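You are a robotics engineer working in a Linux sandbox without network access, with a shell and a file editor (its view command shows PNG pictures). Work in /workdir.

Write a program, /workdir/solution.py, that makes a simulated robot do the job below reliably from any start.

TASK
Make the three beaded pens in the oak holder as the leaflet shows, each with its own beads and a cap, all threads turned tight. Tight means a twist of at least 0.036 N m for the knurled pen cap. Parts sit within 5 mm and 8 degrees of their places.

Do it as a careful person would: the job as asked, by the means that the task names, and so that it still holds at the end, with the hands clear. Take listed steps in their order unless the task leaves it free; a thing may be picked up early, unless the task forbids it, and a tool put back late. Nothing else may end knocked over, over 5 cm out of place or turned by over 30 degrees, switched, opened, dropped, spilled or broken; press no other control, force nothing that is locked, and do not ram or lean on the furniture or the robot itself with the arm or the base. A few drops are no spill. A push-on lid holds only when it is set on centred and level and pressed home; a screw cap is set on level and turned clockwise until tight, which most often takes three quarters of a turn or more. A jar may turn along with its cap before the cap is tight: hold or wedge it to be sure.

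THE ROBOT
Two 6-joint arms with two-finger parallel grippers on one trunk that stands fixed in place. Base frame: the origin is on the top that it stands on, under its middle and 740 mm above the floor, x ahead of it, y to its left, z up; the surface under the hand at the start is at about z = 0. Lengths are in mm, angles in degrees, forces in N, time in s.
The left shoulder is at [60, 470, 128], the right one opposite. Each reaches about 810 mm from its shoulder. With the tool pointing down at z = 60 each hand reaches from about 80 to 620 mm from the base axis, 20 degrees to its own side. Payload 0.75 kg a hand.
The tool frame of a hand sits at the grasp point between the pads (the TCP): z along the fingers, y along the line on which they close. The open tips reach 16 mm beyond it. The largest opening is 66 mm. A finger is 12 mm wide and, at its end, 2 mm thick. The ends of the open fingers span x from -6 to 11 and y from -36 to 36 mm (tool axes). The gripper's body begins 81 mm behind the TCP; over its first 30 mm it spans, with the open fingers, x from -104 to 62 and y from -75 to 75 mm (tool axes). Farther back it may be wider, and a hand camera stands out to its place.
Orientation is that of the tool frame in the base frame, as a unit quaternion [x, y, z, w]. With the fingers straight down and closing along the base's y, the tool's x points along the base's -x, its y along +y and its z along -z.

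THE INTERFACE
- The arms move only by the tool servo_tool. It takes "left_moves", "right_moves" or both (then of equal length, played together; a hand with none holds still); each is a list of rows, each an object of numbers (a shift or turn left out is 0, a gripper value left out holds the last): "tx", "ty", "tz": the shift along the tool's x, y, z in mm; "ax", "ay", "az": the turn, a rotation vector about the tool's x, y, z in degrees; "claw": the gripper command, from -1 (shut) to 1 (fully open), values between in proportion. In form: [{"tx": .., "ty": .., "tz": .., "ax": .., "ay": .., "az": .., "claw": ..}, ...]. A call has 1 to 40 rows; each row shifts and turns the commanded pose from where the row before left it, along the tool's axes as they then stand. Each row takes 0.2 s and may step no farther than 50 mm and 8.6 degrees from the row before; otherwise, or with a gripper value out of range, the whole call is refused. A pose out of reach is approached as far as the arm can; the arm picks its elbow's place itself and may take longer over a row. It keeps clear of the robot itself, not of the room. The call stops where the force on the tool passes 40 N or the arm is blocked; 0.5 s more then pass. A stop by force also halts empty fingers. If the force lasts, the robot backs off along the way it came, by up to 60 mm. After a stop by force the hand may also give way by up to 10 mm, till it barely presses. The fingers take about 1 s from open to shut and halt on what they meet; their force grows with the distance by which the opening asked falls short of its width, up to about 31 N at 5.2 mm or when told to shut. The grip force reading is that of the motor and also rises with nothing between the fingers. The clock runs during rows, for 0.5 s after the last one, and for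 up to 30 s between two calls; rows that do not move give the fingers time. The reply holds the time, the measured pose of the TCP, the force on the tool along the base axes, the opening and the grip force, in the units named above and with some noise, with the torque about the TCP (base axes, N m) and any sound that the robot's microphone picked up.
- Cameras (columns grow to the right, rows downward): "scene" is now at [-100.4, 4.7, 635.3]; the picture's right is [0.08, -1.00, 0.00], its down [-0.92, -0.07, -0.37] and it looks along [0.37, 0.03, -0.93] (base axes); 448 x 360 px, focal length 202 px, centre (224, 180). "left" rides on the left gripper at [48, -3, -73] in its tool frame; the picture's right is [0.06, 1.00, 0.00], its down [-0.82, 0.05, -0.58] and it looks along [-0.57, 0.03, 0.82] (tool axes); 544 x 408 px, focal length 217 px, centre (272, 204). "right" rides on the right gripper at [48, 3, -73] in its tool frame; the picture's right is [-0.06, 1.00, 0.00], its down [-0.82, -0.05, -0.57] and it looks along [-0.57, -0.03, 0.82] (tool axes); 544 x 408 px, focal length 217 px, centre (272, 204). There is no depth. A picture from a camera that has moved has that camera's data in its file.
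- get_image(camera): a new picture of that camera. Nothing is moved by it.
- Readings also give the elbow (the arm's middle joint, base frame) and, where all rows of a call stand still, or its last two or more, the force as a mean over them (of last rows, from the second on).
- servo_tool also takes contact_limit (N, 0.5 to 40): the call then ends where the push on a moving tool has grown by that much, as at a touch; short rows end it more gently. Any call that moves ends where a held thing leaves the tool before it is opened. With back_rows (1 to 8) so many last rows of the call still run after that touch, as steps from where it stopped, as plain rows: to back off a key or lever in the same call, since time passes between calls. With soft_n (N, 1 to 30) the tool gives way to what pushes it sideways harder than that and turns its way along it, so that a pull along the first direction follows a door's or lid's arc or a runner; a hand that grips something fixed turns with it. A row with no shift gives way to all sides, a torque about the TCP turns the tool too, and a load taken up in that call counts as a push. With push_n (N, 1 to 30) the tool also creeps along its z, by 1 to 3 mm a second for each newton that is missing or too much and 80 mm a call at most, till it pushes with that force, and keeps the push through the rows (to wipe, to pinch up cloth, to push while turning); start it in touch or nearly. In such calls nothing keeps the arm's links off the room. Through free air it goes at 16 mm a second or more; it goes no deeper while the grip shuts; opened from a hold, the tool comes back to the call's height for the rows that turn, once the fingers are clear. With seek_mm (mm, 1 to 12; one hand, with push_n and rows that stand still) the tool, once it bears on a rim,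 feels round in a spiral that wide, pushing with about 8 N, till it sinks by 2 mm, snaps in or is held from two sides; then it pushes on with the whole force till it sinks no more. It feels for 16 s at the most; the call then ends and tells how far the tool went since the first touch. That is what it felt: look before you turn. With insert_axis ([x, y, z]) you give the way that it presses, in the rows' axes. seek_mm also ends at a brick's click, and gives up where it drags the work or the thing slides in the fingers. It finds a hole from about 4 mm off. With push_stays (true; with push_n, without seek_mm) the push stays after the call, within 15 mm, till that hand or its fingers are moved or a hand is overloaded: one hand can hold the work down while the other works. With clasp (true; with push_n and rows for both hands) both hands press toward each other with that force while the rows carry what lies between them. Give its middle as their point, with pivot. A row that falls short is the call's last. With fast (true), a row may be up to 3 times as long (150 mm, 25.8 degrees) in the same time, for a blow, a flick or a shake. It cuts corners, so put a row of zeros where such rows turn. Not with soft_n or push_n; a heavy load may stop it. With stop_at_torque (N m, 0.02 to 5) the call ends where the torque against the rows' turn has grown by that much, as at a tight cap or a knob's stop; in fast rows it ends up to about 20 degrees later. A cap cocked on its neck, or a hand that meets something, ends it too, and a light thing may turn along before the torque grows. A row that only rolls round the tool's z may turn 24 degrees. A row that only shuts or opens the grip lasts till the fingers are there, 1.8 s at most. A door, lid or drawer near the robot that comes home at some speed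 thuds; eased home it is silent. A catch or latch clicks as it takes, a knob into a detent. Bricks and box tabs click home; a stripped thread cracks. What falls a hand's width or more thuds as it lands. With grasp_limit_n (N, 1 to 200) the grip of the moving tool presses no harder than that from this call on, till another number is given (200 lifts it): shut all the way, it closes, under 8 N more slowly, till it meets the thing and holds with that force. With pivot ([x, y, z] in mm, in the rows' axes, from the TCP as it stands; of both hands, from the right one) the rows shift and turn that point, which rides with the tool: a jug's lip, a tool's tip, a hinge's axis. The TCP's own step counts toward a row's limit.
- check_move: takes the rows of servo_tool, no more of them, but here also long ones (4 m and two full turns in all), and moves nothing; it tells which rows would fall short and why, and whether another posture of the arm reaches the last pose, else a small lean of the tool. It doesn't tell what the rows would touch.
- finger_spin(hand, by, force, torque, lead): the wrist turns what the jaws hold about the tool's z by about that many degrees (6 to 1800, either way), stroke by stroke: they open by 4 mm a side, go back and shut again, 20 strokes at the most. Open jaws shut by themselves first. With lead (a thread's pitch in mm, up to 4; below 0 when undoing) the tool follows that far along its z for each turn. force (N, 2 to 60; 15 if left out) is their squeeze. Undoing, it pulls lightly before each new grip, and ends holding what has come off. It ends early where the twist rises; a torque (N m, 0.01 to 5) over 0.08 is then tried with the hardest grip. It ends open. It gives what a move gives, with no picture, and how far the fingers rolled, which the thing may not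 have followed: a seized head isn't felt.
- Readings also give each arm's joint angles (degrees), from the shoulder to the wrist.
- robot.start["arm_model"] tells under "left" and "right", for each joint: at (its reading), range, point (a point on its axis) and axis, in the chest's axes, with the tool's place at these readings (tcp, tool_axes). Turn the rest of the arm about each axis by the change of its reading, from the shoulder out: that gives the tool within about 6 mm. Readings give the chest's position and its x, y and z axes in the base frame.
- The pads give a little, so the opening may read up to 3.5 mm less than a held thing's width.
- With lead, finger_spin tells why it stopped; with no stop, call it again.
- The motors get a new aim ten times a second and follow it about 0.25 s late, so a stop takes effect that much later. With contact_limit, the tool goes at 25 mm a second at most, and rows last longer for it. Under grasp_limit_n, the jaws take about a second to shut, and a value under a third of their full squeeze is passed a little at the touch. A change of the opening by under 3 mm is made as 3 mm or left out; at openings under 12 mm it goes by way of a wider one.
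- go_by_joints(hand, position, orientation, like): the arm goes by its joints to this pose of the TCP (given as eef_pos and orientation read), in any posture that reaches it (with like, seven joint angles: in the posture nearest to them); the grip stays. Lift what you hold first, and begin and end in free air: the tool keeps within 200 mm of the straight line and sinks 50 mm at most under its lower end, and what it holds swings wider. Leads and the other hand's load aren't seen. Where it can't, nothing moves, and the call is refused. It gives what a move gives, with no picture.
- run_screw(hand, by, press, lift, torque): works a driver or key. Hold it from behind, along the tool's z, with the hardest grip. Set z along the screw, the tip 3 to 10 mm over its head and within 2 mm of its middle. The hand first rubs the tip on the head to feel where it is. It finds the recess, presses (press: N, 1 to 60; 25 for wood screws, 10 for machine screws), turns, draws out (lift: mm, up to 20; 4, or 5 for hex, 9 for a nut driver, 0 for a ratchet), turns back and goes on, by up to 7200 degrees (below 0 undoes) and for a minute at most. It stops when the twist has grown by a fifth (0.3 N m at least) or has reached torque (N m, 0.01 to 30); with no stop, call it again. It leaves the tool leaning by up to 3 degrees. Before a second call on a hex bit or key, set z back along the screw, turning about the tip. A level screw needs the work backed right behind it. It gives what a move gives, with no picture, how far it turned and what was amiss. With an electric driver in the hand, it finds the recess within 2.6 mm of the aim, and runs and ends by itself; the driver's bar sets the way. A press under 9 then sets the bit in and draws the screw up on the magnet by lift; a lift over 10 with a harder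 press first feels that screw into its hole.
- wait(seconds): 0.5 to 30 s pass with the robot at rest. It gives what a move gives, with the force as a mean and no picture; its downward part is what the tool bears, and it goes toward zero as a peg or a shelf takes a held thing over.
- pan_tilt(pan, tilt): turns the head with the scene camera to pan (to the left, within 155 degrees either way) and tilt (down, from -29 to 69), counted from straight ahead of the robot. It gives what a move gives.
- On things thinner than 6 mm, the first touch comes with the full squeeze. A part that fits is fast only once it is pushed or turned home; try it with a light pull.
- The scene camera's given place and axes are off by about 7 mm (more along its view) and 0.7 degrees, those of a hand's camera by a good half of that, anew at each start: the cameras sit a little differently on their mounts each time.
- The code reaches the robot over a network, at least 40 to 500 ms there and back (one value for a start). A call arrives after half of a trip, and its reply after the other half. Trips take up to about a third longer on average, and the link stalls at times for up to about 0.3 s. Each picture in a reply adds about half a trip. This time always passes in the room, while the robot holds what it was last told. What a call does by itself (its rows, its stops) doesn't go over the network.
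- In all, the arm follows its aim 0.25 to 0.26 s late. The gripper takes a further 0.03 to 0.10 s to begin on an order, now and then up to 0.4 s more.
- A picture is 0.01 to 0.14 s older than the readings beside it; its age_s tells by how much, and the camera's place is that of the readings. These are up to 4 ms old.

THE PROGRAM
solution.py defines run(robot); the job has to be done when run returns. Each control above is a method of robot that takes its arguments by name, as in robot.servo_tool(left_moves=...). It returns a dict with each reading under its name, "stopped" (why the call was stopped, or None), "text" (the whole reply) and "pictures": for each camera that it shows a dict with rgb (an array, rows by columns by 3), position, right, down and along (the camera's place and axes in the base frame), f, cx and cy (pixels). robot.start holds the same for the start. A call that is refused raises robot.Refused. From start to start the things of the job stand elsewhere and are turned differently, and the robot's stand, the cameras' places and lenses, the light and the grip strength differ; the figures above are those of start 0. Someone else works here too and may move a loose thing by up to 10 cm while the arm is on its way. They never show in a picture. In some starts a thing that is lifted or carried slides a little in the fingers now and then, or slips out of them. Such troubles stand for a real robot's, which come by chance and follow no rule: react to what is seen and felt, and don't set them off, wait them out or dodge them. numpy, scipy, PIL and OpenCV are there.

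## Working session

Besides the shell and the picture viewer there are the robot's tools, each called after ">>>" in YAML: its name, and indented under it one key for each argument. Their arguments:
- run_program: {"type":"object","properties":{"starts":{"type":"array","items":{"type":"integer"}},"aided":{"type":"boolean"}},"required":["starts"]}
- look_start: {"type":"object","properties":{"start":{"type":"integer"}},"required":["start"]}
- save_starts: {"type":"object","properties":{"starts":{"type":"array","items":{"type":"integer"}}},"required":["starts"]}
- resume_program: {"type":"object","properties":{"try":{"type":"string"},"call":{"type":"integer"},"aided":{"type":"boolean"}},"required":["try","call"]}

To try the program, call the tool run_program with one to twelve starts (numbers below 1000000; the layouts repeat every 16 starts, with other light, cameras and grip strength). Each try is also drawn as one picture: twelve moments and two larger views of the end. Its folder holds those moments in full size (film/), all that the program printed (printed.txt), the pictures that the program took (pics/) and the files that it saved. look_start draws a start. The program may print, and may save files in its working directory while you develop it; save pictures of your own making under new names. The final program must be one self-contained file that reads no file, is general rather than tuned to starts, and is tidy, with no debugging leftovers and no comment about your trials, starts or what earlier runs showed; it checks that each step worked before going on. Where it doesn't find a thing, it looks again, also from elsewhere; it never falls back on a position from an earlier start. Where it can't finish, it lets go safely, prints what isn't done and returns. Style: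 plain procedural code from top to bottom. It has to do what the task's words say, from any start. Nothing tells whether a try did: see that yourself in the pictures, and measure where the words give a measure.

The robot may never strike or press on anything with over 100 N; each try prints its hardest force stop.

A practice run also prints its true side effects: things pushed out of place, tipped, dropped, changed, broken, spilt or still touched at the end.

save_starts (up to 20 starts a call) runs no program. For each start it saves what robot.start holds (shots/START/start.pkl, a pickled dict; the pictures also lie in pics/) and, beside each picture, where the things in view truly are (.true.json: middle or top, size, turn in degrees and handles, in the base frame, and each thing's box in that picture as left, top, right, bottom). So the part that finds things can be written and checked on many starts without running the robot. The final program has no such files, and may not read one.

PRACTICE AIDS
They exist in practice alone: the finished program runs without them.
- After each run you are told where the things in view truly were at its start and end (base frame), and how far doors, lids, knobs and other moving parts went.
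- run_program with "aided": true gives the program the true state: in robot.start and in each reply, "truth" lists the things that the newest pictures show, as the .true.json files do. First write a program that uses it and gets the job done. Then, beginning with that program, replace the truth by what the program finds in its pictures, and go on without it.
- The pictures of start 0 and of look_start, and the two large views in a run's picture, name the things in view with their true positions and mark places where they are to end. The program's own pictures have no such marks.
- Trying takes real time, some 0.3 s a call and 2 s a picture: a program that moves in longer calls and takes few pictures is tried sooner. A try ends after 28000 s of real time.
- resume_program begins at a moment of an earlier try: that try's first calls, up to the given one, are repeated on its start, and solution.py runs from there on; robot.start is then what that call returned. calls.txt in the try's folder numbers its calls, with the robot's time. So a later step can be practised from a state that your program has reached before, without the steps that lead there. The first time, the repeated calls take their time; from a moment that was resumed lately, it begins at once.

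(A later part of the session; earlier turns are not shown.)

```bash
cd /workdir && cat src/d_parts.py src/e_survey.py
```

```text
# ---------------------------------------------------------------- beads and caps

LEAN = 29  # of a hand whose camera is straight above what it holds
HELD = np.array([3., 0, 10])  # where the middle of a bead or cap is held, in the tool's frame
HUES = dict(purple=271, pink=331, red=1, orange=23, brown=22, yellow=49, green=121, blue=226, teal=172)
SHAPES = dict(purple='round', pink='round', black='round', brown='round', white='cube', yellow='cube', blue='cube',
              orange='faceted', red='faceted', green='faceted', cap='cap')
FIELD = grid(np.arange(-20, 560, 1.25), np.arange(-600, 600, 1.25), [12]).reshape(464, 960, 3)


def rings(profile, count, turned=0):
    """Corners of a body with count sides, from the (radius, height) pairs of its profile."""
    return np.array([radius * level(turned + angle) + height * UP
                     for radius, height in profile for angle in np.arange(count) * 360 / count])


CORNERS = dict(round=rings([(np.sqrt(81 - z * z), z) for z in (-8, -6, -3, 0, 3, 6, 8)], 20),
               cube=np.concatenate([grid(*np.roll([[-8, 8], [-7, 7], [-7, 7]], k, 0)) for k in range(3)]),
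               faceted=rings([(6.5, -8), (10, -3.7), (10, 3.7), (6.5, 8)], 6, 30),
               cap=rings([(7, -8), (7, 2), (6.2, 4), (4.7, 6), (2, 7.7)], 20))
LYING = rot_y(90)
RESTING = dict(round=[np.eye(3)],
               cube=[rot_z(yaw) for yaw in range(0, 90, 9)],
               faceted=[rot_z(yaw) for yaw in range(0, 60, 10)] + [rot_z(yaw) @ LYING for yaw in range(0, 180, 10)],
               cap=[np.eye(3)] + [rot_z(yaw) @ LYING for yaw in range(0, 360, 12)])


def ramp(values, low, high):
    return np.clip((values - low) / (high - low), 0, 1)


def likeness(colours, kind):
    """How well colours fit a kind of part, from zero to one."""
    flat = cv2.cvtColor(colours.reshape(-1, 1, 3).astype(np.float32), cv2.COLOR_RGB2HSV)
    hue, saturation, value = np.moveaxis(flat.reshape(colours.shape), -1, 0)
    if kind not in HUES:
        bright = dict(white=ramp(value, .3, .5), cap=ramp(value, .12, .3), black=ramp(value, .36, .24))[kind]
        return bright * ramp(saturation * value, .2, .1)
    strong = dict(orange=ramp(saturation, .6, .7), brown=ramp(saturation, .7, .62) * ramp(value, .75, .62)).get(kind, 1)
    return ramp(np.abs(wrap(hue - HUES[kind])), 24 if kind in ('green', 'blue', 'purple', 'teal') else 15, 7) * ramp(saturation, .22, .36) * strong


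def changes(image, blur):
    """How fast the colours change from pixel to pixel, as a tensor: xx, xy and yy."""
    soft = cv2.GaussianBlur(np.log(image + .12), (0, 0), blur)
    dx, dy = (cv2.Sobel(soft, cv2.CV_32F, *order) / 8 for order in ((1, 0), (0, 1)))
    return np.dstack([(dx * dx).mean(2), (dx * dy).mean(2), (dy * dy).mean(2)])


def edge_strength(tensor, normal):
    """By how much the colours change faster along a normal than across it."""
    x, y = normal[..., 0], normal[..., 1]
    along = tensor[..., 0] * x * x + 2 * tensor[..., 1] * x * y + tensor[..., 2] * y * y
    across = tensor[..., 0] + tensor[..., 2] - along
    return np.maximum(np.sqrt(np.abs(along)) - np.sqrt(np.abs(across)) / 2, 0)


def disc(inner, outer):
    """A kernel that takes the mean over a ring of the table's map."""
    radius = norm(grid(np.arange(-14, 15), np.arange(-14, 15))).reshape(29, 29) * 1.25
    kernel = ((radius >= inner) & (radius <= outer)).astype(np.float32)
    return kernel / kernel.sum()


def chart(views, field):
    """Maps of how much each place of the field looks like each kind of part, and like bare felt."""
    counts = np.zeros(field.shape[:2], np.float32)
    maps = {kind: counts.copy() for kind in (*SHAPES, 'felt')}
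    for view in views:
        seen = norm(field - view['place']) < 1.45 * view['place'][2]
        area = ndimage.find_objects(seen.astype(int))[0]
        pixels = project(view, field[area])
        flat, free = sample(view['image'], pixels), sample(view['free'], pixels)
        tensor, sides = changes(flat, .7), []
        for angle in np.arange(16) * 22.5:
            normal = level(angle)[:2].astype(np.float32)
            strength = edge_strength(tensor, normal)
            shifts = [np.c_[np.eye(2), -normal * radius / 1.25] for radius in (6.8, 8, 9.2, 10.5)]
            sides.append(np.max([cv2.warpAffine(strength, shift, free.shape[::-1]) for shift in shifts], 0))
        outlined = np.sort(sides, 0)[:8].mean(0)
        weight = (ndimage.minimum_filter(free, 17, mode='constant') > .99) * seen[area]
        counts[area] += weight
        maps['felt'][area] += cv2.filter2D(ramp(flat.max(2), .65, .55) * ramp(np.ptp(flat, axis=2), .15, .1), -1, disc(0, 17)) ** 4 * weight
        for kind in SHAPES:
            like = likeness(flat, kind)
            score = cv2.filter2D(like, -1, disc(2.5, 6.5))
            if kind in HUES:
                score = score - 2 * cv2.filter2D(like, -1, disc(14, 17))
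            else:
                score = score ** 3 * np.sqrt(outlined / .1).clip(0, 1.3)
            maps[kind][area] += cv2.dilate(score.clip(0), np.ones((3, 3))) * weight
    return {kind: cv2.GaussianBlur(maps[kind] / (counts + .25), (0, 0), 1.5) for kind in maps}


def silhouette(view, corners, centre):
    """Pixels round a convex body, counted from that of its centre, and the outward normals there."""
    hull = cv2.convexHull((project(view, centre + corners) - project(view, centre)).astype(np.float32))[:, 0]
    sides = np.roll(hull, -1, 0) - hull
    ends = np.cumsum(norm(sides))
    marks = (np.arange(36) + .5) / 36 * ends[-1]
    k = np.searchsorted(ends, marks)
    return hull[k] + sides[k] * (1 - (ends[k] - marks) / norm(sides[k]))[:, None], unit(sides[k, ::-1] * [1, -1])


def upright(kind):
    return [axes for axes in RESTING[SHAPES[kind]] if axes[2, 2] > .9]


def fit_part(views, kind, near, span, heights, turns=None):
    """The pose near a place in which a part's outline and colour fit the pictures best."""
    layers = [np.dstack([changes(view['image'], .9), view['free']]) for view in views]
    likes = [likeness(view['image'], kind) for view in views]
    corners = CORNERS[SHAPES[kind]]

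    def best_of(centres, turns):
        fits = []
        for axes in turns:
            clear, colour, shown = np.zeros((3, len(centres)))
            for view, layer, like in zip(views, layers, likes):
                rim, normals = silhouette(view, corners @ axes.T, centres.mean(0))
                middles = project(view, centres)[:, None]
                values = sample(layer, middles + rim)
                clear += (np.sqrt(edge_strength(values, normals).clip(0, .16) / .1) * values[..., 3]).sum(1)
                shown += values[..., 3].sum(1)
                colour += sample(like, middles + .7 * rim[::2]).mean(1) / len(views)
            clear /= np.maximum(shown, 20 * len(views))
            k = np.argmax(clear + colour)
            fits.append(dict(kind=kind, centre=centres[k], axes=axes, clear=clear[k], colour=colour[k]))
        return max(fits, key=lambda fit: fit['clear'] + fit['colour'])

    steps = np.arange(-span, span + .1, 1)
    part = best_of(grid(near[0] + steps, near[1] + steps, heights), turns or RESTING[SHAPES[kind]])
    for step in (.5, .2, .1):
        steps = np.arange(-2, 3) * step
        part = best_of(part['centre'] + grid(steps, steps, 2 * steps if len(heights) > 1 else [0]),
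                       [rot_z(6 * yaw) @ part['axes'] for yaw in steps])
    return part


def fits(part):
    return part['clear'] > .62 and part['colour'] > .75


def find_hole(views, centre, ends):
    """Of the directions in which a bead's hole may end, the one at which a dark spot shows best, and its contrast."""
    across = unit(np.cross(ends, [.8, .6, .013]))
    ring = np.stack([across * c + np.cross(ends, across) * s for c, s, _ in map(level, range(0, 360, 45))], 1)
    total, weights = np.zeros((2, len(ends)))
    for view in views:
        value, toward = view['image'].max(2), unit(view['place'] - centre)
        facing = ends @ toward
        outer = ends * np.sign(facing)[:, None]
        inside = sample(value, project(view, centre + 7.3 * outer[:, None] + 1.1 * ring)).mean(1)
        around = np.percentile(sample(value, project(view, centre + 7.6 * outer[:, None] + 3.9 * ring)), 25, axis=1)
        weight = ramp(np.abs(facing), .35, .7)
        total, weights = total + weight * (around - inside) / (around + .04), weights + weight
    contrast = total / np.maximum(weights, .7)
    return ends[contrast.argmax()], contrast.max()


# ---------------------------------------------------------------- finding things

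OUTLOOKS = np.array([[130, 170, 0], [250, 150, 0], [370, 150, 0], [485, 150, 0], [485, 380, 0], [370, 380, 0], [250, 380, 0], [150, 300, 0]])
PEN_GRIP, PEN_HALF = 82, 69  # the height of the middle of a pen in its block, and half its length
ROD_TIP, COLLAR = 143, 89  # heights on a pen in the holder


def nearer(place):
    return 'left' if place[1] > 0 else 'right'


def look_down(hand, target):
    """A picture of the table around a place, from high above."""
    options = [(8 * abs(level(yaw)[1]) + abs(lean - 12) / 3, grip_axes(yaw, lean)) for yaw in YAWS for lean in (-20, -5, 12, 30)]
    spot = np.array([8, 0, 205])
    return look_at(hand, target, choose(hand, target, [spot], options, 66, least=10), spot, 66)


def barrel_shows(views, colour, places):
    """How well the barrel of an upright pen shows at each of some places."""
    total, seen = np.zeros((2, len(places)))
    for view in views:
        toward = unit((view['place'] - places) * [1, 1, 0])[:, None]
        barrel, across = places[:, None] + 3 * toward + np.arange(-9, 10, 6)[:, None] * UP, 12 * np.cross(UP, toward)
        like, free = likeness(view['image'], colour), sample(view['free'], project(view, barrel))
        middle, left, right = (sample(like, project(view, barrel + side * across)) for side in (0, 1, -1))
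        total, seen = total + ((middle - left - right) * free).mean(1), seen + free.mean(1)
    return total / (seen + .3)


def peaks(scores, field, spacing, least):
    """The places of a field with the highest scores near them, the best first."""
    found = (scores == cv2.dilate(scores, np.ones((spacing, spacing)))) & (scores > least) & (field[..., 0] < 540)
    out('   peaks', [(round(float(s), 2), *p[:2].round().tolist()) for s, p in sorted(zip(scores[found], field[found]), key=lambda x: -x[0])[:5]])  #DEV
    return [place for place in field[found][np.argsort(-scores[found])[:8]] if gaps(place[None], SHOULDERS).min() > -2]


def note_pens(views):
    """Note where the pens may stand that are not yet in the holder, and the block that they stand in."""
    STATE['pens'], field = {}, FIELD[::2, ::2] + 48 * UP
    for colour in DESIGN:
        if colour not in STATE['done']:
            STATE['blocks'].pop(colour + ' pen', None)
            scores = barrel_shows(views, colour, field.reshape(-1, 3)).reshape(field.shape[:2])
            out('pen', colour)  #DEV
            STATE['pens'][colour] = [place * [1, 1, 0] for place in peaks(cv2.GaussianBlur(scores, (0, 0), 1), field, 21, .3)]
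            for place in STATE['pens'][colour][:1]:
                out('  ', err(colour + ' pen', place))  #DEV
                block(colour + ' pen', place, 151, 10)
    row = sorted((places[0] for places in STATE['pens'].values() if places), key=lambda place: place[1])
    if len(row) == len(DESIGN):
        block('pen block', (row[0] + row[-1]) / 2, 46, 5, (90, 15), heading(row[-1] - row[0]))


def note_part(place):
    """A loose part is noted smaller than it is, so that the hand keeps off it where it can."""
    block(('part', *place[:2]), place, place[2] + 3, 3)


def unnote_parts(place, reach):
    """Forget the loose parts near a place."""
    STATE['blocks'] = {name: box for name, box in STATE['blocks'].items() if name[0] != 'part' or norm(box[:2] - place[:2]) > reach}
    STATE['parts'] = {kind: [other for other in places if norm(other - place) > reach] for kind, places in STATE['parts'].items()}


def free_place(hand):
    """Where a part can be put on the felt, with room all round."""
    places, felt = STATE['felt'][:, :3] + 4 * UP, STATE['felt'][:, 3]
    return places[np.argmax(np.minimum(gaps(places * [1, 1, 0]).min(1), 60) + 100 * felt - norm(places - [310, 260 * SIDE[hand], 16]) / 6)]


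def note_parts(views):
    """Note the places where each kind of bead and the caps may lie, the likeliest first."""
    unnote_parts(UP, np.inf)
    solid = [name for name in STATE['blocks'] if name not in ('holder', 'pen block')]
    field = FIELD + HOLDER_TOP * UP * (gaps(FIELD.reshape(-1, 3), solid).min(1) < -2).reshape(*FIELD.shape[:2], 1)
    maps = chart(views, field)
    STATE.update(parts={}, felt=np.c_[FIELD[::4, ::4].reshape(-1, 3), maps.pop('felt')[::4, ::4].ravel()])
    for kind, scores in maps.items():
        out('found', kind)  #DEV
        STATE['parts'][kind] = peaks(scores, field, 17, .25)
    for kind, places in STATE['parts'].items():
        for place in places[:3 if kind in ('cap', 'brown') else 1]:
            note_part(place)


def survey():
    """Look over the whole table with both hands, and note what is where."""
    block('the unknown', [300, 0], 150, 900)
    tag('survey')  #DEV
    views = []
    for hand in HANDS:
        use(hand)
        for place in OUTLOOKS * [1, SIDE[hand], 0] + STATE['chance'].uniform(-20, 20, OUTLOOKS.shape) * [1, 1, 0]:
            try:
                views.append(look_down(hand, place))
            except NoWay:
                continue
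    del STATE['blocks']['the unknown']
    find_holder(use(nearer(STATE['holder'])))
    note_pens(views)
    note_parts(views)
```

```bash
cd /workdir && cat src/f_pick.py src/g_pens.py
```

```text
# ---------------------------------------------------------------- taking and putting down

WIDTHS = dict(round=16.8, cube=15.2, faceted=16.4, cap=12.9, pen=9.5)  # what the opening reads with each in the fingers
LOOK_ALIKE = dict(white='cap', cap='white')
ENDS = np.array([rot_z(yaw) @ rot_y(tilt)[:, 2] for tilt in range(0, 91, 5) for yaw in np.arange(0, 360, 300 / (tilt + .5))])


def spot_at(lean, rise, side=0., ahead=0.):
    """Where a thing is in the tool's frame before the hand has come down to it."""
    return HELD + grip_axes(0, lean).T @ [ahead, side, -rise]


def least_lean(hand, target, leans):
    """The first of some leans with which the hand gets a little beyond a target."""
    beyond = target + 20 * level(outward(hand, target))
    enough = [lean for lean in leans if sum(leeway(viewpoint(hand, beyond, grip_axes(yaw, lean), HELD)) > 4 for yaw in YAWS) > 2]
    return (enough + [leans[-1]])[0]


def rise(hand, height, width=None):
    """Go straight up by a height."""
    drive(hand, upward(hand, read_joints(hand), pose(hand)[0][2] + height), width)


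def check_grip(hand, shape):
    if abs(opening(hand) - WIDTHS[shape]) > 2.2:
        raise Trouble('the %s hand does not hold a %s part' % (hand, shape))


def grasp(hand, centre, axes, shape, height):
    """Come down from just above a thing, shut the fingers on it and lift it by a height."""
    goal = viewpoint(hand, centre, axes, HELD)
    arrive(hand, goal, viewpoint(hand, centre + 20 * UP, axes, HELD) - goal + [.6, 0, 0, 0, 0, 0], 1)
    set_jaws(hand, 0)
    out('grip', shape, opening(hand))  #DEV
    check_grip(hand, shape)
    STATE[hand].update(up=pose(hand)[1].T @ UP, origin=(centre, axes, height))
    rise(hand, height)
    check_grip(hand, shape)


def let_go(hand, height):
    """Open the fingers and go up."""
    set_jaws(hand, 32)
    STATE[hand].update(load=np.zeros((0, 3)), origin=None)
    rise(hand, height)


def put_down(hand, centre, axes, height):
    """Lower the held thing from a height to a place, and let go of it."""
    above, goal = (viewpoint(hand, centre + gap * UP, axes, HELD) for gap in (height, 1))
    travel(hand, above)
    arrive(hand, goal, above - goal, 3)
    let_go(hand, height)


def lying_hole(hand, part, views):
    """The direction of the hole of a bead that shows none from above, from pictures taken aslant."""
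    shape, first = SHAPES[part['kind']], heading(part['axes'][:, 1])
    spot, ends = spot_at(-25, 28), ENDS
    if shape != 'round':
        ends = np.array([level(first + yaw) for yaw in ((0, 90) if shape == 'cube' else range(0, 180, 5))])
    for facing in (first, first + 90):
        options = [(abs(wrap(2 * (yaw - facing))) / 6 + abs(lean + 25) / 2, grip_axes(yaw, lean)) for yaw in YAWS for lean in (-25, -15, -5)]
        views = views + [look_at(hand, part['centre'], choose(hand, part['centre'], [spot], options, 66), spot, 66)]
    part = fit_part(views, part['kind'], part['centre'], 2, part['centre'][2] + np.arange(-4, 5, 2))
    return part, *find_hole(views[-2:], part['centre'], ends)


def examine(hand, kind, near):
    """A close look at what may be a part: its pose with the direction that is to point up, or None."""
    spots = [spot_at(LEAN, 32, side) for side in (-30, 30, 0)]
    axes = choose(hand, near, spots, [(abs(lean - LEAN), grip_axes(yaw, lean)) for yaw in YAWS for lean in (LEAN, 10, -10)], 66)
    tag('top ' + kind)  #DEV
    views = [look_at(hand, near, axes, spot, 66) for spot in spots]
    part = fit_part(views, kind, near, 8, near[2] + np.array([-4, 0, 4]))
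    up, contrast = find_hole(views, part['centre'], ENDS[ENDS[:, 2] > .5])
    out('examine', kind, part['centre'], 'clear', part['clear'], 'colour', part['colour'], up, contrast, part['axes'][:, 2], err(kind, part['centre']))  #DEV
    if not fits(part):
        return None
    if kind in LOOK_ALIKE:
        rival = fit_part(views, LOOK_ALIKE[kind], near, 8, near[2] + np.array([-4, 0, 4]))
        out('rival', rival['clear'], rival['colour'])  #DEV
        if rival['clear'] > part['clear'] + .05:
            return None
    if kind == 'cap':
        up = part['axes'][:, 2]
    elif contrast > .3 and up[2] > (.94 if SHAPES[kind] == 'round' else .8):
        up = UP
        part = fit_part(views, kind, part['centre'], 1, part['centre'][2] + np.array([-1, 1]), upright(kind))
    elif contrast < .3:
        tag('side ' + kind)  #DEV
        part, up, contrast = lying_hole(hand, part, views)
        out('lying', part['centre'], part['clear'], up, contrast, err(kind, part['centre']))  #DEV
        if contrast < .15:
            return None
    return dict(part, centre=np.r_[part['centre'][:2], np.clip(part['centre'][2], 8, 16)], up=up, view=views[-1])


def crowding(part, yaw):
    """How much of the ground that the fingers sweep is taken by a board's rim or its pins."""
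    image = part['view']['image']
    swept = grid(np.arange(-7, 8), np.r_[-19:-11, 12:20], [-5]) @ rot_z(yaw).T + part['centre']
    pins = ramp(cv2.morphologyEx(image.max(2), cv2.MORPH_TOPHAT, np.ones((7, 7))), .1, .25)
    rim = ramp(np.ptp(image, axis=2), .1, .2) * (part['centre'][2] < 12)
    return min(sample(pins + rim, project(part['view'], swept)).mean() * 100, 8)


def grip_yaws(part):
    """The yaws of the hand with which the fingers get a good hold of a part."""
    shape, first = SHAPES[part['kind']], heading(part['axes'][:, 1])
    if shape in ('faceted', 'cap') and part['up'][2] < .5:
        return heading(part['up']) + np.arange(0, 360, 90 if shape == 'faceted' else 180)
    return first + np.arange(0, 360, dict(cube=90, faceted=60).get(shape, 10))


def pick(hand, part, grips):
    """Take a part with the best of some (drawback, yaw, lean) grips. Returns that grip."""
    centre = part['centre']
    unnote_parts(centre, 14)
    options = [(drawback + crowding(part, yaw), grip_axes(yaw, lean)) for drawback, yaw, lean in grips]
    axes = choose(hand, centre, [HELD, HELD + [-8, 0, 25]], options, 32)
    grip = next(grip for grip, option in zip(grips, options) if option[1] is axes)
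    tag('hover ' + part['kind'])  #DEV
    again = fit_part([look_at(hand, centre, axes, spot_at(grip[2], 25), 32)], part['kind'], centre, 3, [centre[2]], [part['axes']])
    out('hover', again['centre'] - centre, again['clear'], again['colour'], 'grip', np.array(grip))  #DEV
    grasp(hand, again['centre'], axes, SHAPES[part['kind']], 30)
    STATE[hand]['load'] = HELD + CORNERS['cube']
    return grip


def placing(hand, centre, lean):
    """Axes with which the hand can put a part down at a place."""
    return choose(hand, centre, [HELD, spot_at(lean, 30)], [(0, grip_axes(yaw, lean)) for yaw in YAWS], 32)


def stand_up(hand, part):
    """Take a lying part across its axis, and put it on the felt with the hand tipped over. Returns its new place."""
    up, place = part['up'], free_place(hand)
    tilt = np.degrees(np.arccos(up[2]))
    swings = {heading(-up): tilt, heading(up): 180 - tilt if tilt > 80 and part['kind'] != 'cap' else -tilt}
    after = {(yaw, lean): np.clip(lean - swing, -44, 38) for yaw, swing in swings.items() for lean in (38, 29, 10, -10, -30, -42)}
    rest = {(yaw, lean): abs(lean - after[yaw, lean] - swings[yaw]) for yaw, lean in after}
    try:
        _, yaw, lean = pick(hand, part, [(rest[grip] / 3 + abs(grip[1] - LEAN) / 10, *grip) for grip in rest if rest[grip] < 18])
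    except NoWay:
        return move_aside(hand, part)
    put_down(hand, place + UP, placing(hand, place, after[yaw, lean]), 30)
    return place


def move_aside(hand, part):
    """Bring a part, as it lies, to where the hand has more room. Returns its new place."""
    place = free_place(hand)
    _, _, lean = pick(hand, part, [(abs(lean - 10) / 10, yaw, lean) for yaw in grip_yaws(part) for lean in (29, 10, -10, -30)])
    put_down(hand, place, placing(hand, place, lean), 30)
    return place


def fetch(kind, target):
    """Take a bead or cap upright, in a grip with which it can be brought to a target. Returns the hand."""
    while STATE['parts'][kind]:
        near = STATE['parts'][kind].pop(0)
        hand = use(nearer(near))
        lean = least_lean(hand, target, (LEAN, 36, 42))
        for attempt in range(5):
            part = examine(hand, kind, near)
            if part is None:
                break
            if part['up'][2] < .99:
                near = stand_up(hand, part)
                continue
            try:
                pick(hand, part, [(0, yaw, lean) for yaw in grip_yaws(part)])
                return hand
            except NoWay:
                near = move_aside(hand, part)
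    raise Trouble('no %s part was found' % kind)


# ---------------------------------------------------------------- the pens

def rod_spots(lean):
    """Three spots of the tool's frame at which the camera sees a rod's tip past the fingers, from directions that cross."""
    eye = grip_axes(0, lean) @ (MOUNT['left'][0] - HELD)
    return [spot_at(lean, 24, 42 * level(way)[1], eye[0] + 42 * level(way)[0]) for way in (-55, 0, 55)]


def rod_views(hand, tip, axes, lean, width=None):
    return [look_at(hand, tip, axes, spot, width) for spot in rod_spots(lean)]


def find_rod(views, near, span, bare=20):
    """The place of a rod's tip near a given one, and how well it shows: as a bright disc, with two edges where it is bare."""
    layers = [np.dstack([changes(view['image'], .7), cv2.GaussianBlur(np.log(view['image'].min(2) + .2), (0, 0), .7)]) for view in views]
    ring, shaft = rings([(1, 0)], 12), -np.linspace(.2, 1, 9)[:, None] * bare * UP
    for step, count, heights in ((.4, span / .4, [-3, -1.5, 0, 1.5, 3]), (.1, 4, [-.8, -.4, 0, .4, .8])):
        steps = np.arange(-count, count + .1) * step
        tips = near + grid(steps, steps, heights)
        scores = np.zeros((3, len(tips)))
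        for view, layer in zip(views, layers):
            def around(offsets):
                return sample(layer, project(view, tips)[:, None] + project(view, near + offsets) - project(view, near))

            def strength(offsets, normals):
                return np.sqrt(edge_strength(around(offsets), unit(project(view, near + normals) - project(view, near))).clip(0, .16) / .1)

            across = unit(np.cross(UP, near - view['place']))
            scores[0] += np.sqrt(strength(shaft + 1.5 * across, across) * strength(shaft - 1.5 * across, across)).mean(1)
            scores[1] += strength(1.6 * ring, ring).mean(1)
            scores[2] += np.tanh(around(1.1 * ring)[..., 3].mean(1) - around(2.4 * ring)[..., 3].mean(1))
        best = scores.sum(0).argmax()
        near = tips[best]
    out('   rod terms', scores[:, best] / len(views))  #DEV
    return near, scores[:, best].sum() / len(views)


def fetch_pen(colour):
    """Draw a pen out of its block. Returns the hand and its lean."""
    name = colour + ' pen'
    while STATE['pens'][colour]:
        near = STATE['pens'][colour].pop(0)
        hand = use(nearer(near))
        lean = least_lean(hand, socket(colour) + 170 * UP, (12, 20, 29))
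        spots = [HELD] + [spot + spot_at(lean, PEN_HALF) - HELD for spot in rod_spots(lean)]
        axes = choose(hand, near + PEN_GRIP * UP, spots, [(0, grip_axes(yaw, lean)) for yaw in YAWS], 32, [name])
        tag('pen ' + colour)  #DEV
        views = rod_views(hand, near + (PEN_GRIP + PEN_HALF) * UP, axes, lean, 32)
        tip, score = find_rod(views, near + (PEN_GRIP + PEN_HALF) * UP, 7)
        centre = tip - PEN_HALF * UP
        out('look at pen', colour, tip - near, score, barrel_shows(views, colour, centre[None] - 22 * UP), err(name, centre))  #DEV
        if score > 1.2 and barrel_shows(views, colour, centre[None] - 22 * UP)[0] > .3:
            travel(hand, viewpoint(hand, centre, axes, spot_at(lean, 88)), 32)
            del STATE['blocks'][name]
            drive(hand, straight(hand, read_joints(hand), viewpoint(hand, centre, axes, spot_at(lean, 20)), 20))
            grasp(hand, centre, axes, 'pen', 60)
            STATE[hand]['load'] = HELD + np.linspace(-PEN_HALF, 30, 6)[:, None] * STATE[hand]['up']
            return hand, lean
    raise Trouble('the %s pen was not found' % colour)


def insert_pen(colour):
    """Bring a pen into its hole of the holder."""
    hand, lean = fetch_pen(colour)
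    find_holder(hand)
    lowest = (HOLDER_TOP + PEN_HALF - 24) * UP
    spots = [HELD, spot_at(lean, 50), spot_at(lean, 80)]
    STATE[hand]['load'], load = np.zeros((0, 3)), STATE[hand]['load']
    axes = choose(hand, socket(colour) + lowest, spots, [(0, grip_axes(yaw, lean)) for yaw in YAWS], 32)
    STATE[hand]['load'] = load
    tag('over ' + colour)  #DEV
    travel(hand, viewpoint(hand, socket(colour) + lowest, axes, spots[1]))
    look(hand)  #DEV
    check_grip(hand, 'pen')
    start, goal = (viewpoint(hand, socket(colour) + lowest, axes, spot_at(lean, height)) for height in (46, 32))
    arrive(hand, goal, start - goal + [.6, 0, 0, 0, 0, 0], 1)
    for height in (18, 0):
        goal = viewpoint(hand, socket(colour) + lowest, axes, spot_at(lean, height))
        drive(hand, straight(hand, read_joints(hand), goal, 6))
        out('insert', pose(hand)[0] - true_pose(hand, goal)[0])  #DEV
        if pose(hand)[0][2] > true_pose(hand, goal)[0][2] + 5:
            raise Trouble('the %s pen does not go into its hole' % colour)
    let_go(hand, 80)


def inspect(colour):
    """Pictures of the top of a pen in the holder."""
    hand, tip = use(STATE['busy'] or nearer(socket(colour))), socket(colour) + ROD_TIP * UP
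    return rod_views(hand, tip, choose(hand, tip, rod_spots(LEAN), [(0, grip_axes(yaw, LEAN)) for yaw in YAWS], 32), LEAN, 32)


def pen_is_in(colour):
    """Look whether a pen stands in its hole of the holder."""
    tag('pen in ' + colour)  #DEV
    tip, score = find_rod(inspect(colour), socket(colour) + ROD_TIP * UP, 7)
    out('PEN IN', colour, tip - socket(colour), score)  #DEV
    if score < 1.2:
        return False
    STATE['done'][colour] = []
    note_holder(STATE['holder'])
    return True
```

```bash
cd /workdir && cat src/h_thread.py src/i_caps.py src/j_run.py src/dev_log.py exp.py mock.py build.py
```

```text
# ---------------------------------------------------------------- threading

RUN_UP = np.array([1.5, -2, -1.5, 1.5, 1.5, 1.5])
HOVER = 7  # how far over a rod's tip a part is lined up


def in_hand(kind, views):
    """The centre of the held part in the tool's frame, where it lies midway between the fingers."""
    centres = []
    for view in views:
        place, axes = view['tool']
        near = place + axes @ HELD
        part = fit_part([view], kind, near, 6, [near[2]], [rot_z(heading(axes[:, 1]))])
        centres.append((part['centre'] - place) @ axes)
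        out('   in hand', centres[-1], part['clear'], part['colour'])  #DEV
    return np.median(centres, 0) * [1, 0, 1]


def on_rod(views, colour, kind, layer):
    """The pose that fits a part best at a layer on the rod of a pen."""
    centre = socket(colour) + (COLLAR + 9 + 16 * layer) * UP
    return fit_part(views, kind, centre, 4, [centre[2]], upright(kind))


def rod_tip(views, colour):
    """The place of the tip of a pen in the holder, or None. Where little of the rod is bare, the top bead tells where to look."""
    beads = STATE['done'][colour]
    if len(beads) < len(DESIGN[colour]):
        tip, score = find_rod(views, socket(colour) + ROD_TIP * UP, 5)
        out('rod', tip - socket(colour), score)  #DEV
        return tip if score > 1.1 else None
    bead = on_rod(views, colour, beads[-1], len(beads) - 1)
    tip, score = find_rod(views, np.r_[bead['centre'][:2], ROD_TIP], .8, 4)
    out('top bead', bead['centre'] - socket(colour), bead['clear'], bead['colour'], 'rod', tip - socket(colour), score, err(colour + ' pen', tip))  #DEV
    return tip if fits(bead) else None


def dip(hand, goal, depth):
    """Come precisely to joint angles, then go down by the shoulder alone, in short steps, by a depth or till the hand stalls."""
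    eased = arrive(hand, goal, RUN_UP, .4, 4) + FRICTION * np.sign(RUN_UP) * [.7, 0, .7, .7, .7, .7]
    top = true_pose(hand, goal)[0]
    lever = norm((top - SHOULDER[hand])[:2])
    for asked in np.arange(8, depth + 12, 4):
        follow(hand, [eased + [0, np.degrees((asked - back) / lever), 0, 0, 0, 0] for back in (4, 2, 0)])
        sunk = top[2] - pose(hand)[0][2]
        out('   dip', asked, sunk, pose(hand)[0] - top)  #DEV
        if sunk > depth or asked - sunk > 6:
            break
    return sunk


def bring_onto_rod(hand, kind, colour):
    """Bring the held part onto the rod of a pen. A cap goes on by only 3 mm, so its rim is first set on the tip to feel that height."""
    up = STATE[hand]['up']
    lean, rim = heading([-up[2], up[0]]), -np.inf
    options = [(0, grip_axes(yaw, lean)) for yaw in YAWS]
    for attempt in range(12):
        tip = socket(colour) + ROD_TIP * UP
        axes = choose(hand, tip, [spot_at(lean, -5), spot_at(lean, 30, 0, -10)] + rod_spots(lean), options, 32, [colour + ' pen'])
        tag('rod %s %s' % (colour, kind))  #DEV
        views = rod_views(hand, tip, axes, lean)
        check_grip(hand, SHAPES[kind])
        tip = rod_tip(views, colour)
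        if tip is None:
            find_holder(hand)
            continue
        aside = 4.5 * (kind == 'cap' and (attempt % 4 == 0 or rim < 0))
        sunk = dip(hand, viewpoint(hand, tip + (HOVER + 8) * UP, axes, in_hand(kind, views) + [0, aside, 0]), HOVER + 9)
        height = pose(hand)[0][2]
        rim = max(rim, height)
        out('peck', kind, 'yaw', heading(axes[:, 0]), 'lean', lean, 'aside', aside, 'sunk', sunk, 'height', height, 'below rim', rim - height)  #DEV
        tag('peck ' + kind); look(hand); out('     truth', tshow(colour + ' pen'), err(kind, pose(hand)[0] + pose(hand)[1] @ HELD))  #DEV
        if 2 < rim - height < 4.5 if kind == 'cap' else sunk > HOVER + 9:
            return
        rise(hand, 16)
    raise Trouble('the %s part does not go onto the rod' % kind)


def put_on(colour, kind):
    """Put a bead or a cap on the rod of a pen."""
    hand = fetch(kind, socket(colour) + 165 * UP)
    bring_onto_rod(hand, kind, colour)
    let_go(hand, 28)


def is_on(colour, kind):
    """Look whether a bead or a cap is the top one on the rod of a pen."""
    tag('is on ' + kind)  #DEV
    part = on_rod(inspect(colour), colour, kind, len(STATE['done'][colour]))
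    out('THREADED', kind, part['clear'], part['colour'], part['centre'] - socket(colour), err(kind, part['centre']))  #DEV
    if fits(part):
        STATE['done'][colour].append(kind)
    return fits(part)


# ---------------------------------------------------------------- tightening the caps

CAP_HEIGHT, BARREL_HEIGHT = 147, 67  # where the two hands take hold of a pen in the holder
CAP_GRIP = np.array([2., 0, 11.5])  # where the middle of a cap is turned, in the tool's frame
THREAD = 1080  # degrees from set on to tight


def note_hand(hand, q):
    """Note a hand as being in the way of the other one."""
    place, axes = true_pose(hand, q)
    for k, point in enumerate(place + outline(hand, 10)[::2] @ axes.T):
        block(('hand', k), point, point[2], 10)


def unnote_hand():
    STATE['blocks'] = {name: box for name, box in STATE['blocks'].items() if name[0] != 'hand'}


def plan_hold(hand, colour):
    """Joint angles on the way on which a hand reaches for a pen's barrel from the side, its camera low and facing the beads."""
    barrel, spots = socket(colour) + BARREL_HEIGHT * UP, [HELD + [0, 0, back] for back in (50, 30, 12, 0)]
    options = [(abs(lean + 67) / 4, grip_axes(yaw, lean)) for yaw in YAWS for lean in (-60, -67, -74)]
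    axes = choose(hand, barrel, spots, options, 32, [colour + ' pen'])
    return [viewpoint(hand, barrel, axes, spot) for spot in spots]


def plan_stroke(hand, colour):
    """The hand's axes along the clockwise stroke about a cap that is longest, up to 100 degrees, and most upright."""
    plans = []
    for lean in (0, 8, -8, 15, -15, 22, -22, 29, -29):
        turns = [grip_axes(-yaw, lean) for yaw in YAWS]
        postures = [viewpoint(hand, socket(colour) + CAP_HEIGHT * UP, axes, CAP_GRIP) for axes in turns]
        slack = np.array([min(leeway(q), clearances(hand, [q], 32, [colour + ' pen']).min() - 3) for q in postures])
        for first, count in grid(range(len(YAWS)), range(5, 12)).astype(int):
            stroke = np.arange(first, first + count) % len(YAWS)
            if slack[stroke].min() > 4:
                plans.append((5 * count - abs(lean) + 2 * min(slack[stroke].min(), 14), -len(plans), [turns[k] for k in stroke]))
    if not plans:
        raise NoWay('the %s hand has no room to turn the cap of the %s pen' % (hand, colour))
    return max(plans)[2]


def plan_hands(colour):
    """Which hand turns a cap and by what stroke, and which holds the pen and by what way."""
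    for hand, other in (HANDS, HANDS[::-1])[::SIDE[nearer(socket(colour))]]:
        try:
            way = plan_hold(other, colour)
            note_hand(other, way[-1])
            return hand, plan_stroke(hand, colour), other, way
        except NoWay:
            continue
        finally:
            unnote_hand()
    raise NoWay('the two hands have no room at the %s pen' % colour)


def find_cap(hand, colour):
    """The place of the middle of the cap on a pen."""
    tip = socket(colour) + ROD_TIP * UP
    axes = choose(hand, tip, rod_spots(LEAN), [(0, grip_axes(yaw, LEAN)) for yaw in YAWS], 32)
    tag('find cap')  #DEV
    cap = on_rod(rod_views(hand, tip, axes, LEAN, 32), colour, 'cap', len(DESIGN[colour]))
    out('cap', cap['centre'] - socket(colour), cap['clear'], cap['colour'], err('cap', cap['centre']))  #DEV
    if not fits(cap):
        raise Trouble('the cap of the %s pen is not there' % colour)
    return np.r_[cap['centre'][:2], CAP_HEIGHT]


def turn_cap(hand, stroke, other, colour):
    """Turn a cap stroke by stroke, till the pen turns along in the other hand."""
    cap, angle = find_cap(hand, colour), 10 * (len(stroke) - 1)
    way = [viewpoint(hand, cap, axes, CAP_GRIP) for axes in stroke]
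    above = viewpoint(hand, cap + 14 * UP, stroke[0], CAP_GRIP)
    travel(hand, viewpoint(hand, cap + 25 * UP, stroke[0], CAP_GRIP), 32)
    for turned in range(angle, THREAD + 4 * angle, angle):
        arrive(hand, way[0], above - way[0] + [.4, 0, 0, 0, 0, 0], 1.2)
        set_jaws(hand, 0)
        check_grip(hand, 'cap')
        check_grip(other, 'pen')
        tag('stroke %s %d' % (colour, turned)); look(other)  #DEV
        place, axes = pose(hand)
        drive(hand, [viewpoint(hand, cap, axes, (cap - place) @ pose(hand)[1] * [1, 0, 1]) for axes in stroke[1:]])
        out('stroke', turned, 'spot', (cap - place) @ axes, (cap - pose(hand)[0]) @ pose(hand)[1], opening(hand), opening(other), [t[1:] for t in tshow(colour + ' pen') + tshow('cap') + tshow('holder') if norm(mine(t[1])[:2] - cap[:2]) < 9 or 'holder' in t[0]], STATE['reply'][hand + '_torque'][2], STATE['reply'][other + '_torque'][2])  #DEV
        set_jaws(hand, 32)
        drive(hand, way[-2::-1])


def tighten(colour):
    """Hold a pen's barrel with one hand, and turn its cap tight with the other."""
    find_holder(use(STATE['busy'] or nearer(socket(colour))))
    hand, stroke, other, way = plan_hands(colour)
    out('plan', hand, 'lean', heading([-stroke[0][2, 2], stroke[0][2, 0]]), 'yaw', heading(stroke[0][:, 0]), len(stroke), other, way[-1])  #DEV
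    travel(use(other), way[0], 32)
    drive(other, way[1:3])
    arrive(other, way[-1], way[2] - way[-1] + [.4, 0, 0, 0, 0, 0], .8)
    try:
        set_jaws(other, 0)
        check_grip(other, 'pen')
        note_hand(other, way[-1])
        turn_cap(hand, stroke, other, colour)
    finally:
        let_go(hand, 30)
        park(hand)
        unnote_hand()
        set_jaws(other, 32)
        drive(other, way[2::-1])


# ---------------------------------------------------------------- the job

def free_hands():
    """Put back what the hands hold, open them and go up."""
    for hand in HANDS:
        try:
            if STATE[hand]['origin'] and opening(hand) > 5:
                rise(hand, 30)
                put_down(hand, *STATE[hand]['origin'])
        except Trouble as trouble:
            print(trouble)
        if opening(hand) < 25:
            let_go(hand, 30)


def persist(act, check, *names):
    """Do a step until a look shows that it has worked."""
    for attempt in range(6):
        try:
            if attempt:
                survey()
            act(*names)
        except Trouble as trouble:
            print(trouble)
            out('TROUBLE', trouble)  #DEV
        try:
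            free_hands()
            if check(*names):
                return
        except Trouble as trouble:
            print(trouble)
            out('TROUBLE in check', trouble)  #DEV
    raise Trouble('gave up after six tries')


import pickle
np.set_printoptions(precision=2, suppress=True, linewidth=250)
LOG = []
def out(*a):
    print('%6.1f' % STATE['reply']['time_s'], *[round(float(x), 2) if isinstance(x, (float, np.floating)) else x for x in a], file=open('out.txt', 'a'))
def slim(r): return {k: v for k, v in r.items() if k not in ('pictures', 'truth', 'arm_model', 'text')}
def log_move(hand, aims, last):
    r = STATE['reply']
    if last: LOG.append(dict(kind='move', h=hand, aim=aims[-1], r=slim(r)))
    extra = [l for l in r['text'].split('\n') if not l.startswith(('time_s', 'left_', 'right_', 'chest', 'head')) and 'joints allow' not in l and not l.startswith(('hardest', 'stops so'))]
    if extra: out('   text:', ' | '.join(extra)[:300])
def log_drive(hand, path, way):
    LOG[-1].update(path=np.array(path[-6:]), way=way, sag=STATE[hand]['sag'], q=read_joints(hand))
def log_pic(camera, reply):
    import sys, copy
    f = sys._getframe(2); names = []
    while f and len(names) < 4: names.append(f.f_code.co_name); f = f.f_back
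    LOG.append(dict(kind='pic', h=camera, pic=reply['pictures'][camera], truth=reply.get('truth'), tag=STATE.get('tag', ''), by=[n for n in names if n != 'look'], r=slim(STATE['reply']),
                    arm=copy.deepcopy(STATE.get(camera)), holder=STATE.get('holder')))
    if reply.get('truth') is not None:
        STATE['truth'] = reply['truth']
def tag(t): STATE['tag'] = t
def truth(name):
    return [t for t in STATE.get('truth', []) if name in t['name']]
def tshow(name):
    return [(t['name'], t['centre'], t['yaw'], t['tilt']) for t in truth(name)]
def mine(p):
    if 'H' not in STATE:
        STATE['H'] = [t for e in LOG if e['kind'] == 'pic' and e['tag'] == 'cal' for t in e['truth'] if 'holder' in t['name']][-1]; STATE['h0'] = STATE['holder']
    t = STATE['H']; h = STATE['h0']
    return np.r_[h[:2], 0] + rot_z(wrap(h[2] - t['yaw'])) @ (np.array(p) - [*t['centre'][:2], 0])
def err(name, p):
    T = [t for t in STATE.get('truth') or [] if (t['name'].startswith(name) and (name.endswith('pen') or t['name'].endswith('bead'))) or (name == 'cap' and t['name'].endswith('cap'))]
    if not T: return '-'
    t = min(T, key=lambda t: norm(mine(t['centre']) - p))
    return 'err', p - mine(t['centre']), t['tilt']
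def save():
    for e in LOG:
        if e['kind'] == 'pic' and 'rgb' in e['pic']:
            e['pic'] = dict(e['pic']); e['png'] = cv2.imencode('.png', e['pic'].pop('rgb'))[1].tobytes()
    pickle.dump(LOG, open('log.pkl', 'wb'))




def run(robot):
    begin(robot); tag('cal')
    calibrate(); mine([0,0,0])
    survey()
    for colour in DESIGN:
        persist(insert_pen, pen_is_in, colour)
    for layer in range(3):
        for colour in DESIGN:
            persist(put_on, is_on, colour, DESIGN[colour][layer])
    for colour in DESIGN:
        persist(put_on, is_on, colour, 'cap')
        tighten(colour)
    park(STATE['busy'])
"""kinematic stand-in for catching slips of the pen: calibration is skipped"""
import pickle, numpy as np, importlib, sys
from scipy.spatial.transform import Rotation as Ro
from tab import things
class Robot:
    def __init__(s,L,n):
        s.L=L; s.start=pickle.load(open(f'shots/{n}/start.pkl','rb')); s.r=dict(s.start); s.T=things(n); s.P={}
        for h in L.HANDS: s.P[h]=[np.array(s.r[h+'_eef_pos']),Ro.from_quat(s.r[h+'_orientation']).as_matrix()]
    def read(s,h):
        L=s.L; a=L.inverse(h,*s.P[h]); a=a-np.array([0,-.2,-.4,0,-.2,0])+[0,np.sin(np.radians(a[1]+11)),0,0,0,0]
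        s.q[h]=np.clip(s.q.get(h,a),a-L.FRICTION,a+L.FRICTION); return L.forward(h,s.q[h])
    q={}
    def rep(s):
        for h in s.L.HANDS:
            p,R=s.read(h); s.r[h+'_eef_pos']=p; s.r[h+'_orientation']=Ro.from_matrix(R).as_quat()
        return dict(s.r,text='time_s')
    def go_by_joints(s,hand,position,orientation,like=None): s.P[hand]=[np.array(position),Ro.from_quat(orientation).as_matrix()]; return s.rep()
    def pan_tilt(s,**k): return s.rep()
    def servo_tool(s,**k):
        for h in s.L.HANDS:
            for w in k.get(h+'_moves',[]):
                t=np.array([w['tx'],w['ty'],w['tz']]); a=np.array([w['ax'],w['ay'],w['az']]); assert np.linalg.norm(t)<=50 and (np.linalg.norm(a)<=8.6 or np.abs(np.r_[t,a[:2]]).max()<1e-5),w
                s.P[h]=[s.P[h][0]+s.P[h][1]@t,s.P[h][1]@s.L.turn(a)]; s.r['time_s']+=.2; s.read(h)
                if 'claw' in w: s.r[h+'_opening']=33*(w['claw']+1)
        return s.rep()
    def get_image(s,camera):
        p=dict(s.start['pictures'][camera])
        if camera!='scene':
            P,R=s.read(camera); m=s.L.MOUNT[camera]; A=R@m[1]; p.update(position=P+R@m[0],right=A[:,0],down=A[:,1],along=A[:,2])
        return dict(pictures={camera:p},truth=s.T)
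import os
SHOW=os.environ.get('SHOW','tight,TROUBLE').split(',')
def go(n):
    import solution as L; importlib.reload(L); r=Robot(L,n); H=[t for t in r.T if 'holder' in t['name']][0]
    def adjust(views,holder):
        for h in L.HANDS: L.STATE[h].update(white=np.float32([200,200,200]),spread=np.zeros(3))
        return np.array([*H['centre'][:2],H['yaw']]),.4,100
    def T(kind): return [t for t in r.T if (t['name'].startswith(kind) and t['name'].endswith('bead')) or (kind=='cap' and t['name'].endswith('cap'))]
    pens={t['name'].split()[0]:np.array([*t['centre'][:2],0.]) for t in r.T if t['name'].endswith('pen blank')}
    for k,c in enumerate(L.DESIGN): pens.setdefault(c,np.array([380.,200+60*k,0]))
    def barrel_shows(views,c,places): return np.exp(-L.norm(places[:,:2]-pens[c][:2])/20)
    dips=[]
    def dip(hand,goal,depth,orig=L.dip):
        dips.append(1); s=orig(hand,goal,depth); h=L.pose(hand)[0][2]
        if L.STATE.get('tag')=='rod '+L.STATE['tag'].split()[1]+' cap':
            L.drive(hand,[L.joints_for(hand,L.true_pose(hand,goal)[0]-(7+3*(len(dips)%2))*L.UP,L.true_pose(hand,goal)[1])]*3)
        return s
    L.dip=dip
    def note_parts(views):
        L.STATE['parts']={k:[np.array(t['centre'],float) for t in T(k)] or [np.array([300.,-250,16])] for k in L.SHAPES}
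        L.STATE['parts']['cap']=[np.array(t['centre'],float) for t in T('cap')]+[np.array([250.,250+40*k,16]) for k in range(3)]
        L.STATE['felt']=np.c_[L.FIELD[::4,::4].reshape(-1,3),np.ones(116*240)]
        for k,P in L.STATE['parts'].items():
            for p in P[:3]: L.note_part(p)
    def examine(hand,kind,near,orig=L.examine):
        part=orig(hand,kind,near); t=[t for t in T(kind) if L.norm(t['centre']-near)<3]
        if t:
            t=t[0]; part['axes']=L.rot_z(t['yaw'])
            if t['tilt'] not in (0,180) and not t.get('up'):
                t['up']=1; part['up']=L.rot_z(t['yaw']-90*(kind!='cap'))@L.rot_y(min(t['tilt'],180-t['tilt']))[:,2]; L.lying_hole(hand,part,[])
        return part
    L.barrel_shows=barrel_shows; L.note_parts=note_parts; L.examine=examine; L.fit_holder=lambda v,h:(L.STATE['holder'],60); L.spot_holder=lambda v,n,s,y:(np.array([*H['centre'][:2],H['yaw']]),1)
    L.fit_part=lambda views,kind,near,*a:dict(kind=kind,centre=near,axes=np.eye(3),clear=1,colour=1); L.find_hole=lambda *a:(L.UP,.5); L.find_rod=lambda v,n,*a:(n,2)
    L.check_grip=lambda *a:0; L.likeness=lambda im,k:np.ones(im.shape[:2],np.float32); L.log_pic=lambda *a:0; L.mine=lambda p:p; L.crowding=lambda *a:0
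    L.adjust=adjust; L.save=lambda:0; L.out=lambda *a:print(*a) if str(a[0]).startswith(tuple(SHOW)) else 0
    L.run(r); print(n,'time',round(r.r['time_s']),{k:len(v) for k,v in L.STATE['done'].items()}); return L
if __name__=='__main__':
    for n in sys.argv[1:]: go(int(n))
import sys,re,glob
# build.py final | build.py dev [exp.py]
mode=sys.argv[1]
src=''.join(open(f).read() for f in sorted(glob.glob('src/[a-z]_*.py')))
if mode=='final':
    src='\n'.join(l for l in src.split('\n') if not l.rstrip().endswith('#DEV'))
    open('solution.py','w').write(src.rstrip()+'\n')
else:
    src+=open('src/dev_log.py').read()
    open('devlib.py','w').write(src)
    if len(sys.argv)>2: src+=open(sys.argv[2]).read()
    src+='''

run_ = run
def run(robot):
    import time; t0 = time.time(); c0 = time.process_time()
    try: run_(robot)
    except Exception:
        import traceback; out(traceback.format_exc()); print(traceback.format_exc()[-600:])
    finally:
        out('real', time.time() - t0, 'cpu', time.process_time() - c0, 'pics', sum(e['kind'] == 'pic' for e in LOG), 'moves', sum(e['kind'] == 'move' for e in LOG)); save()
'''
    open('solution.py','w').write(src)
compile(open('solution.py').read(),'solution.py','exec')
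```

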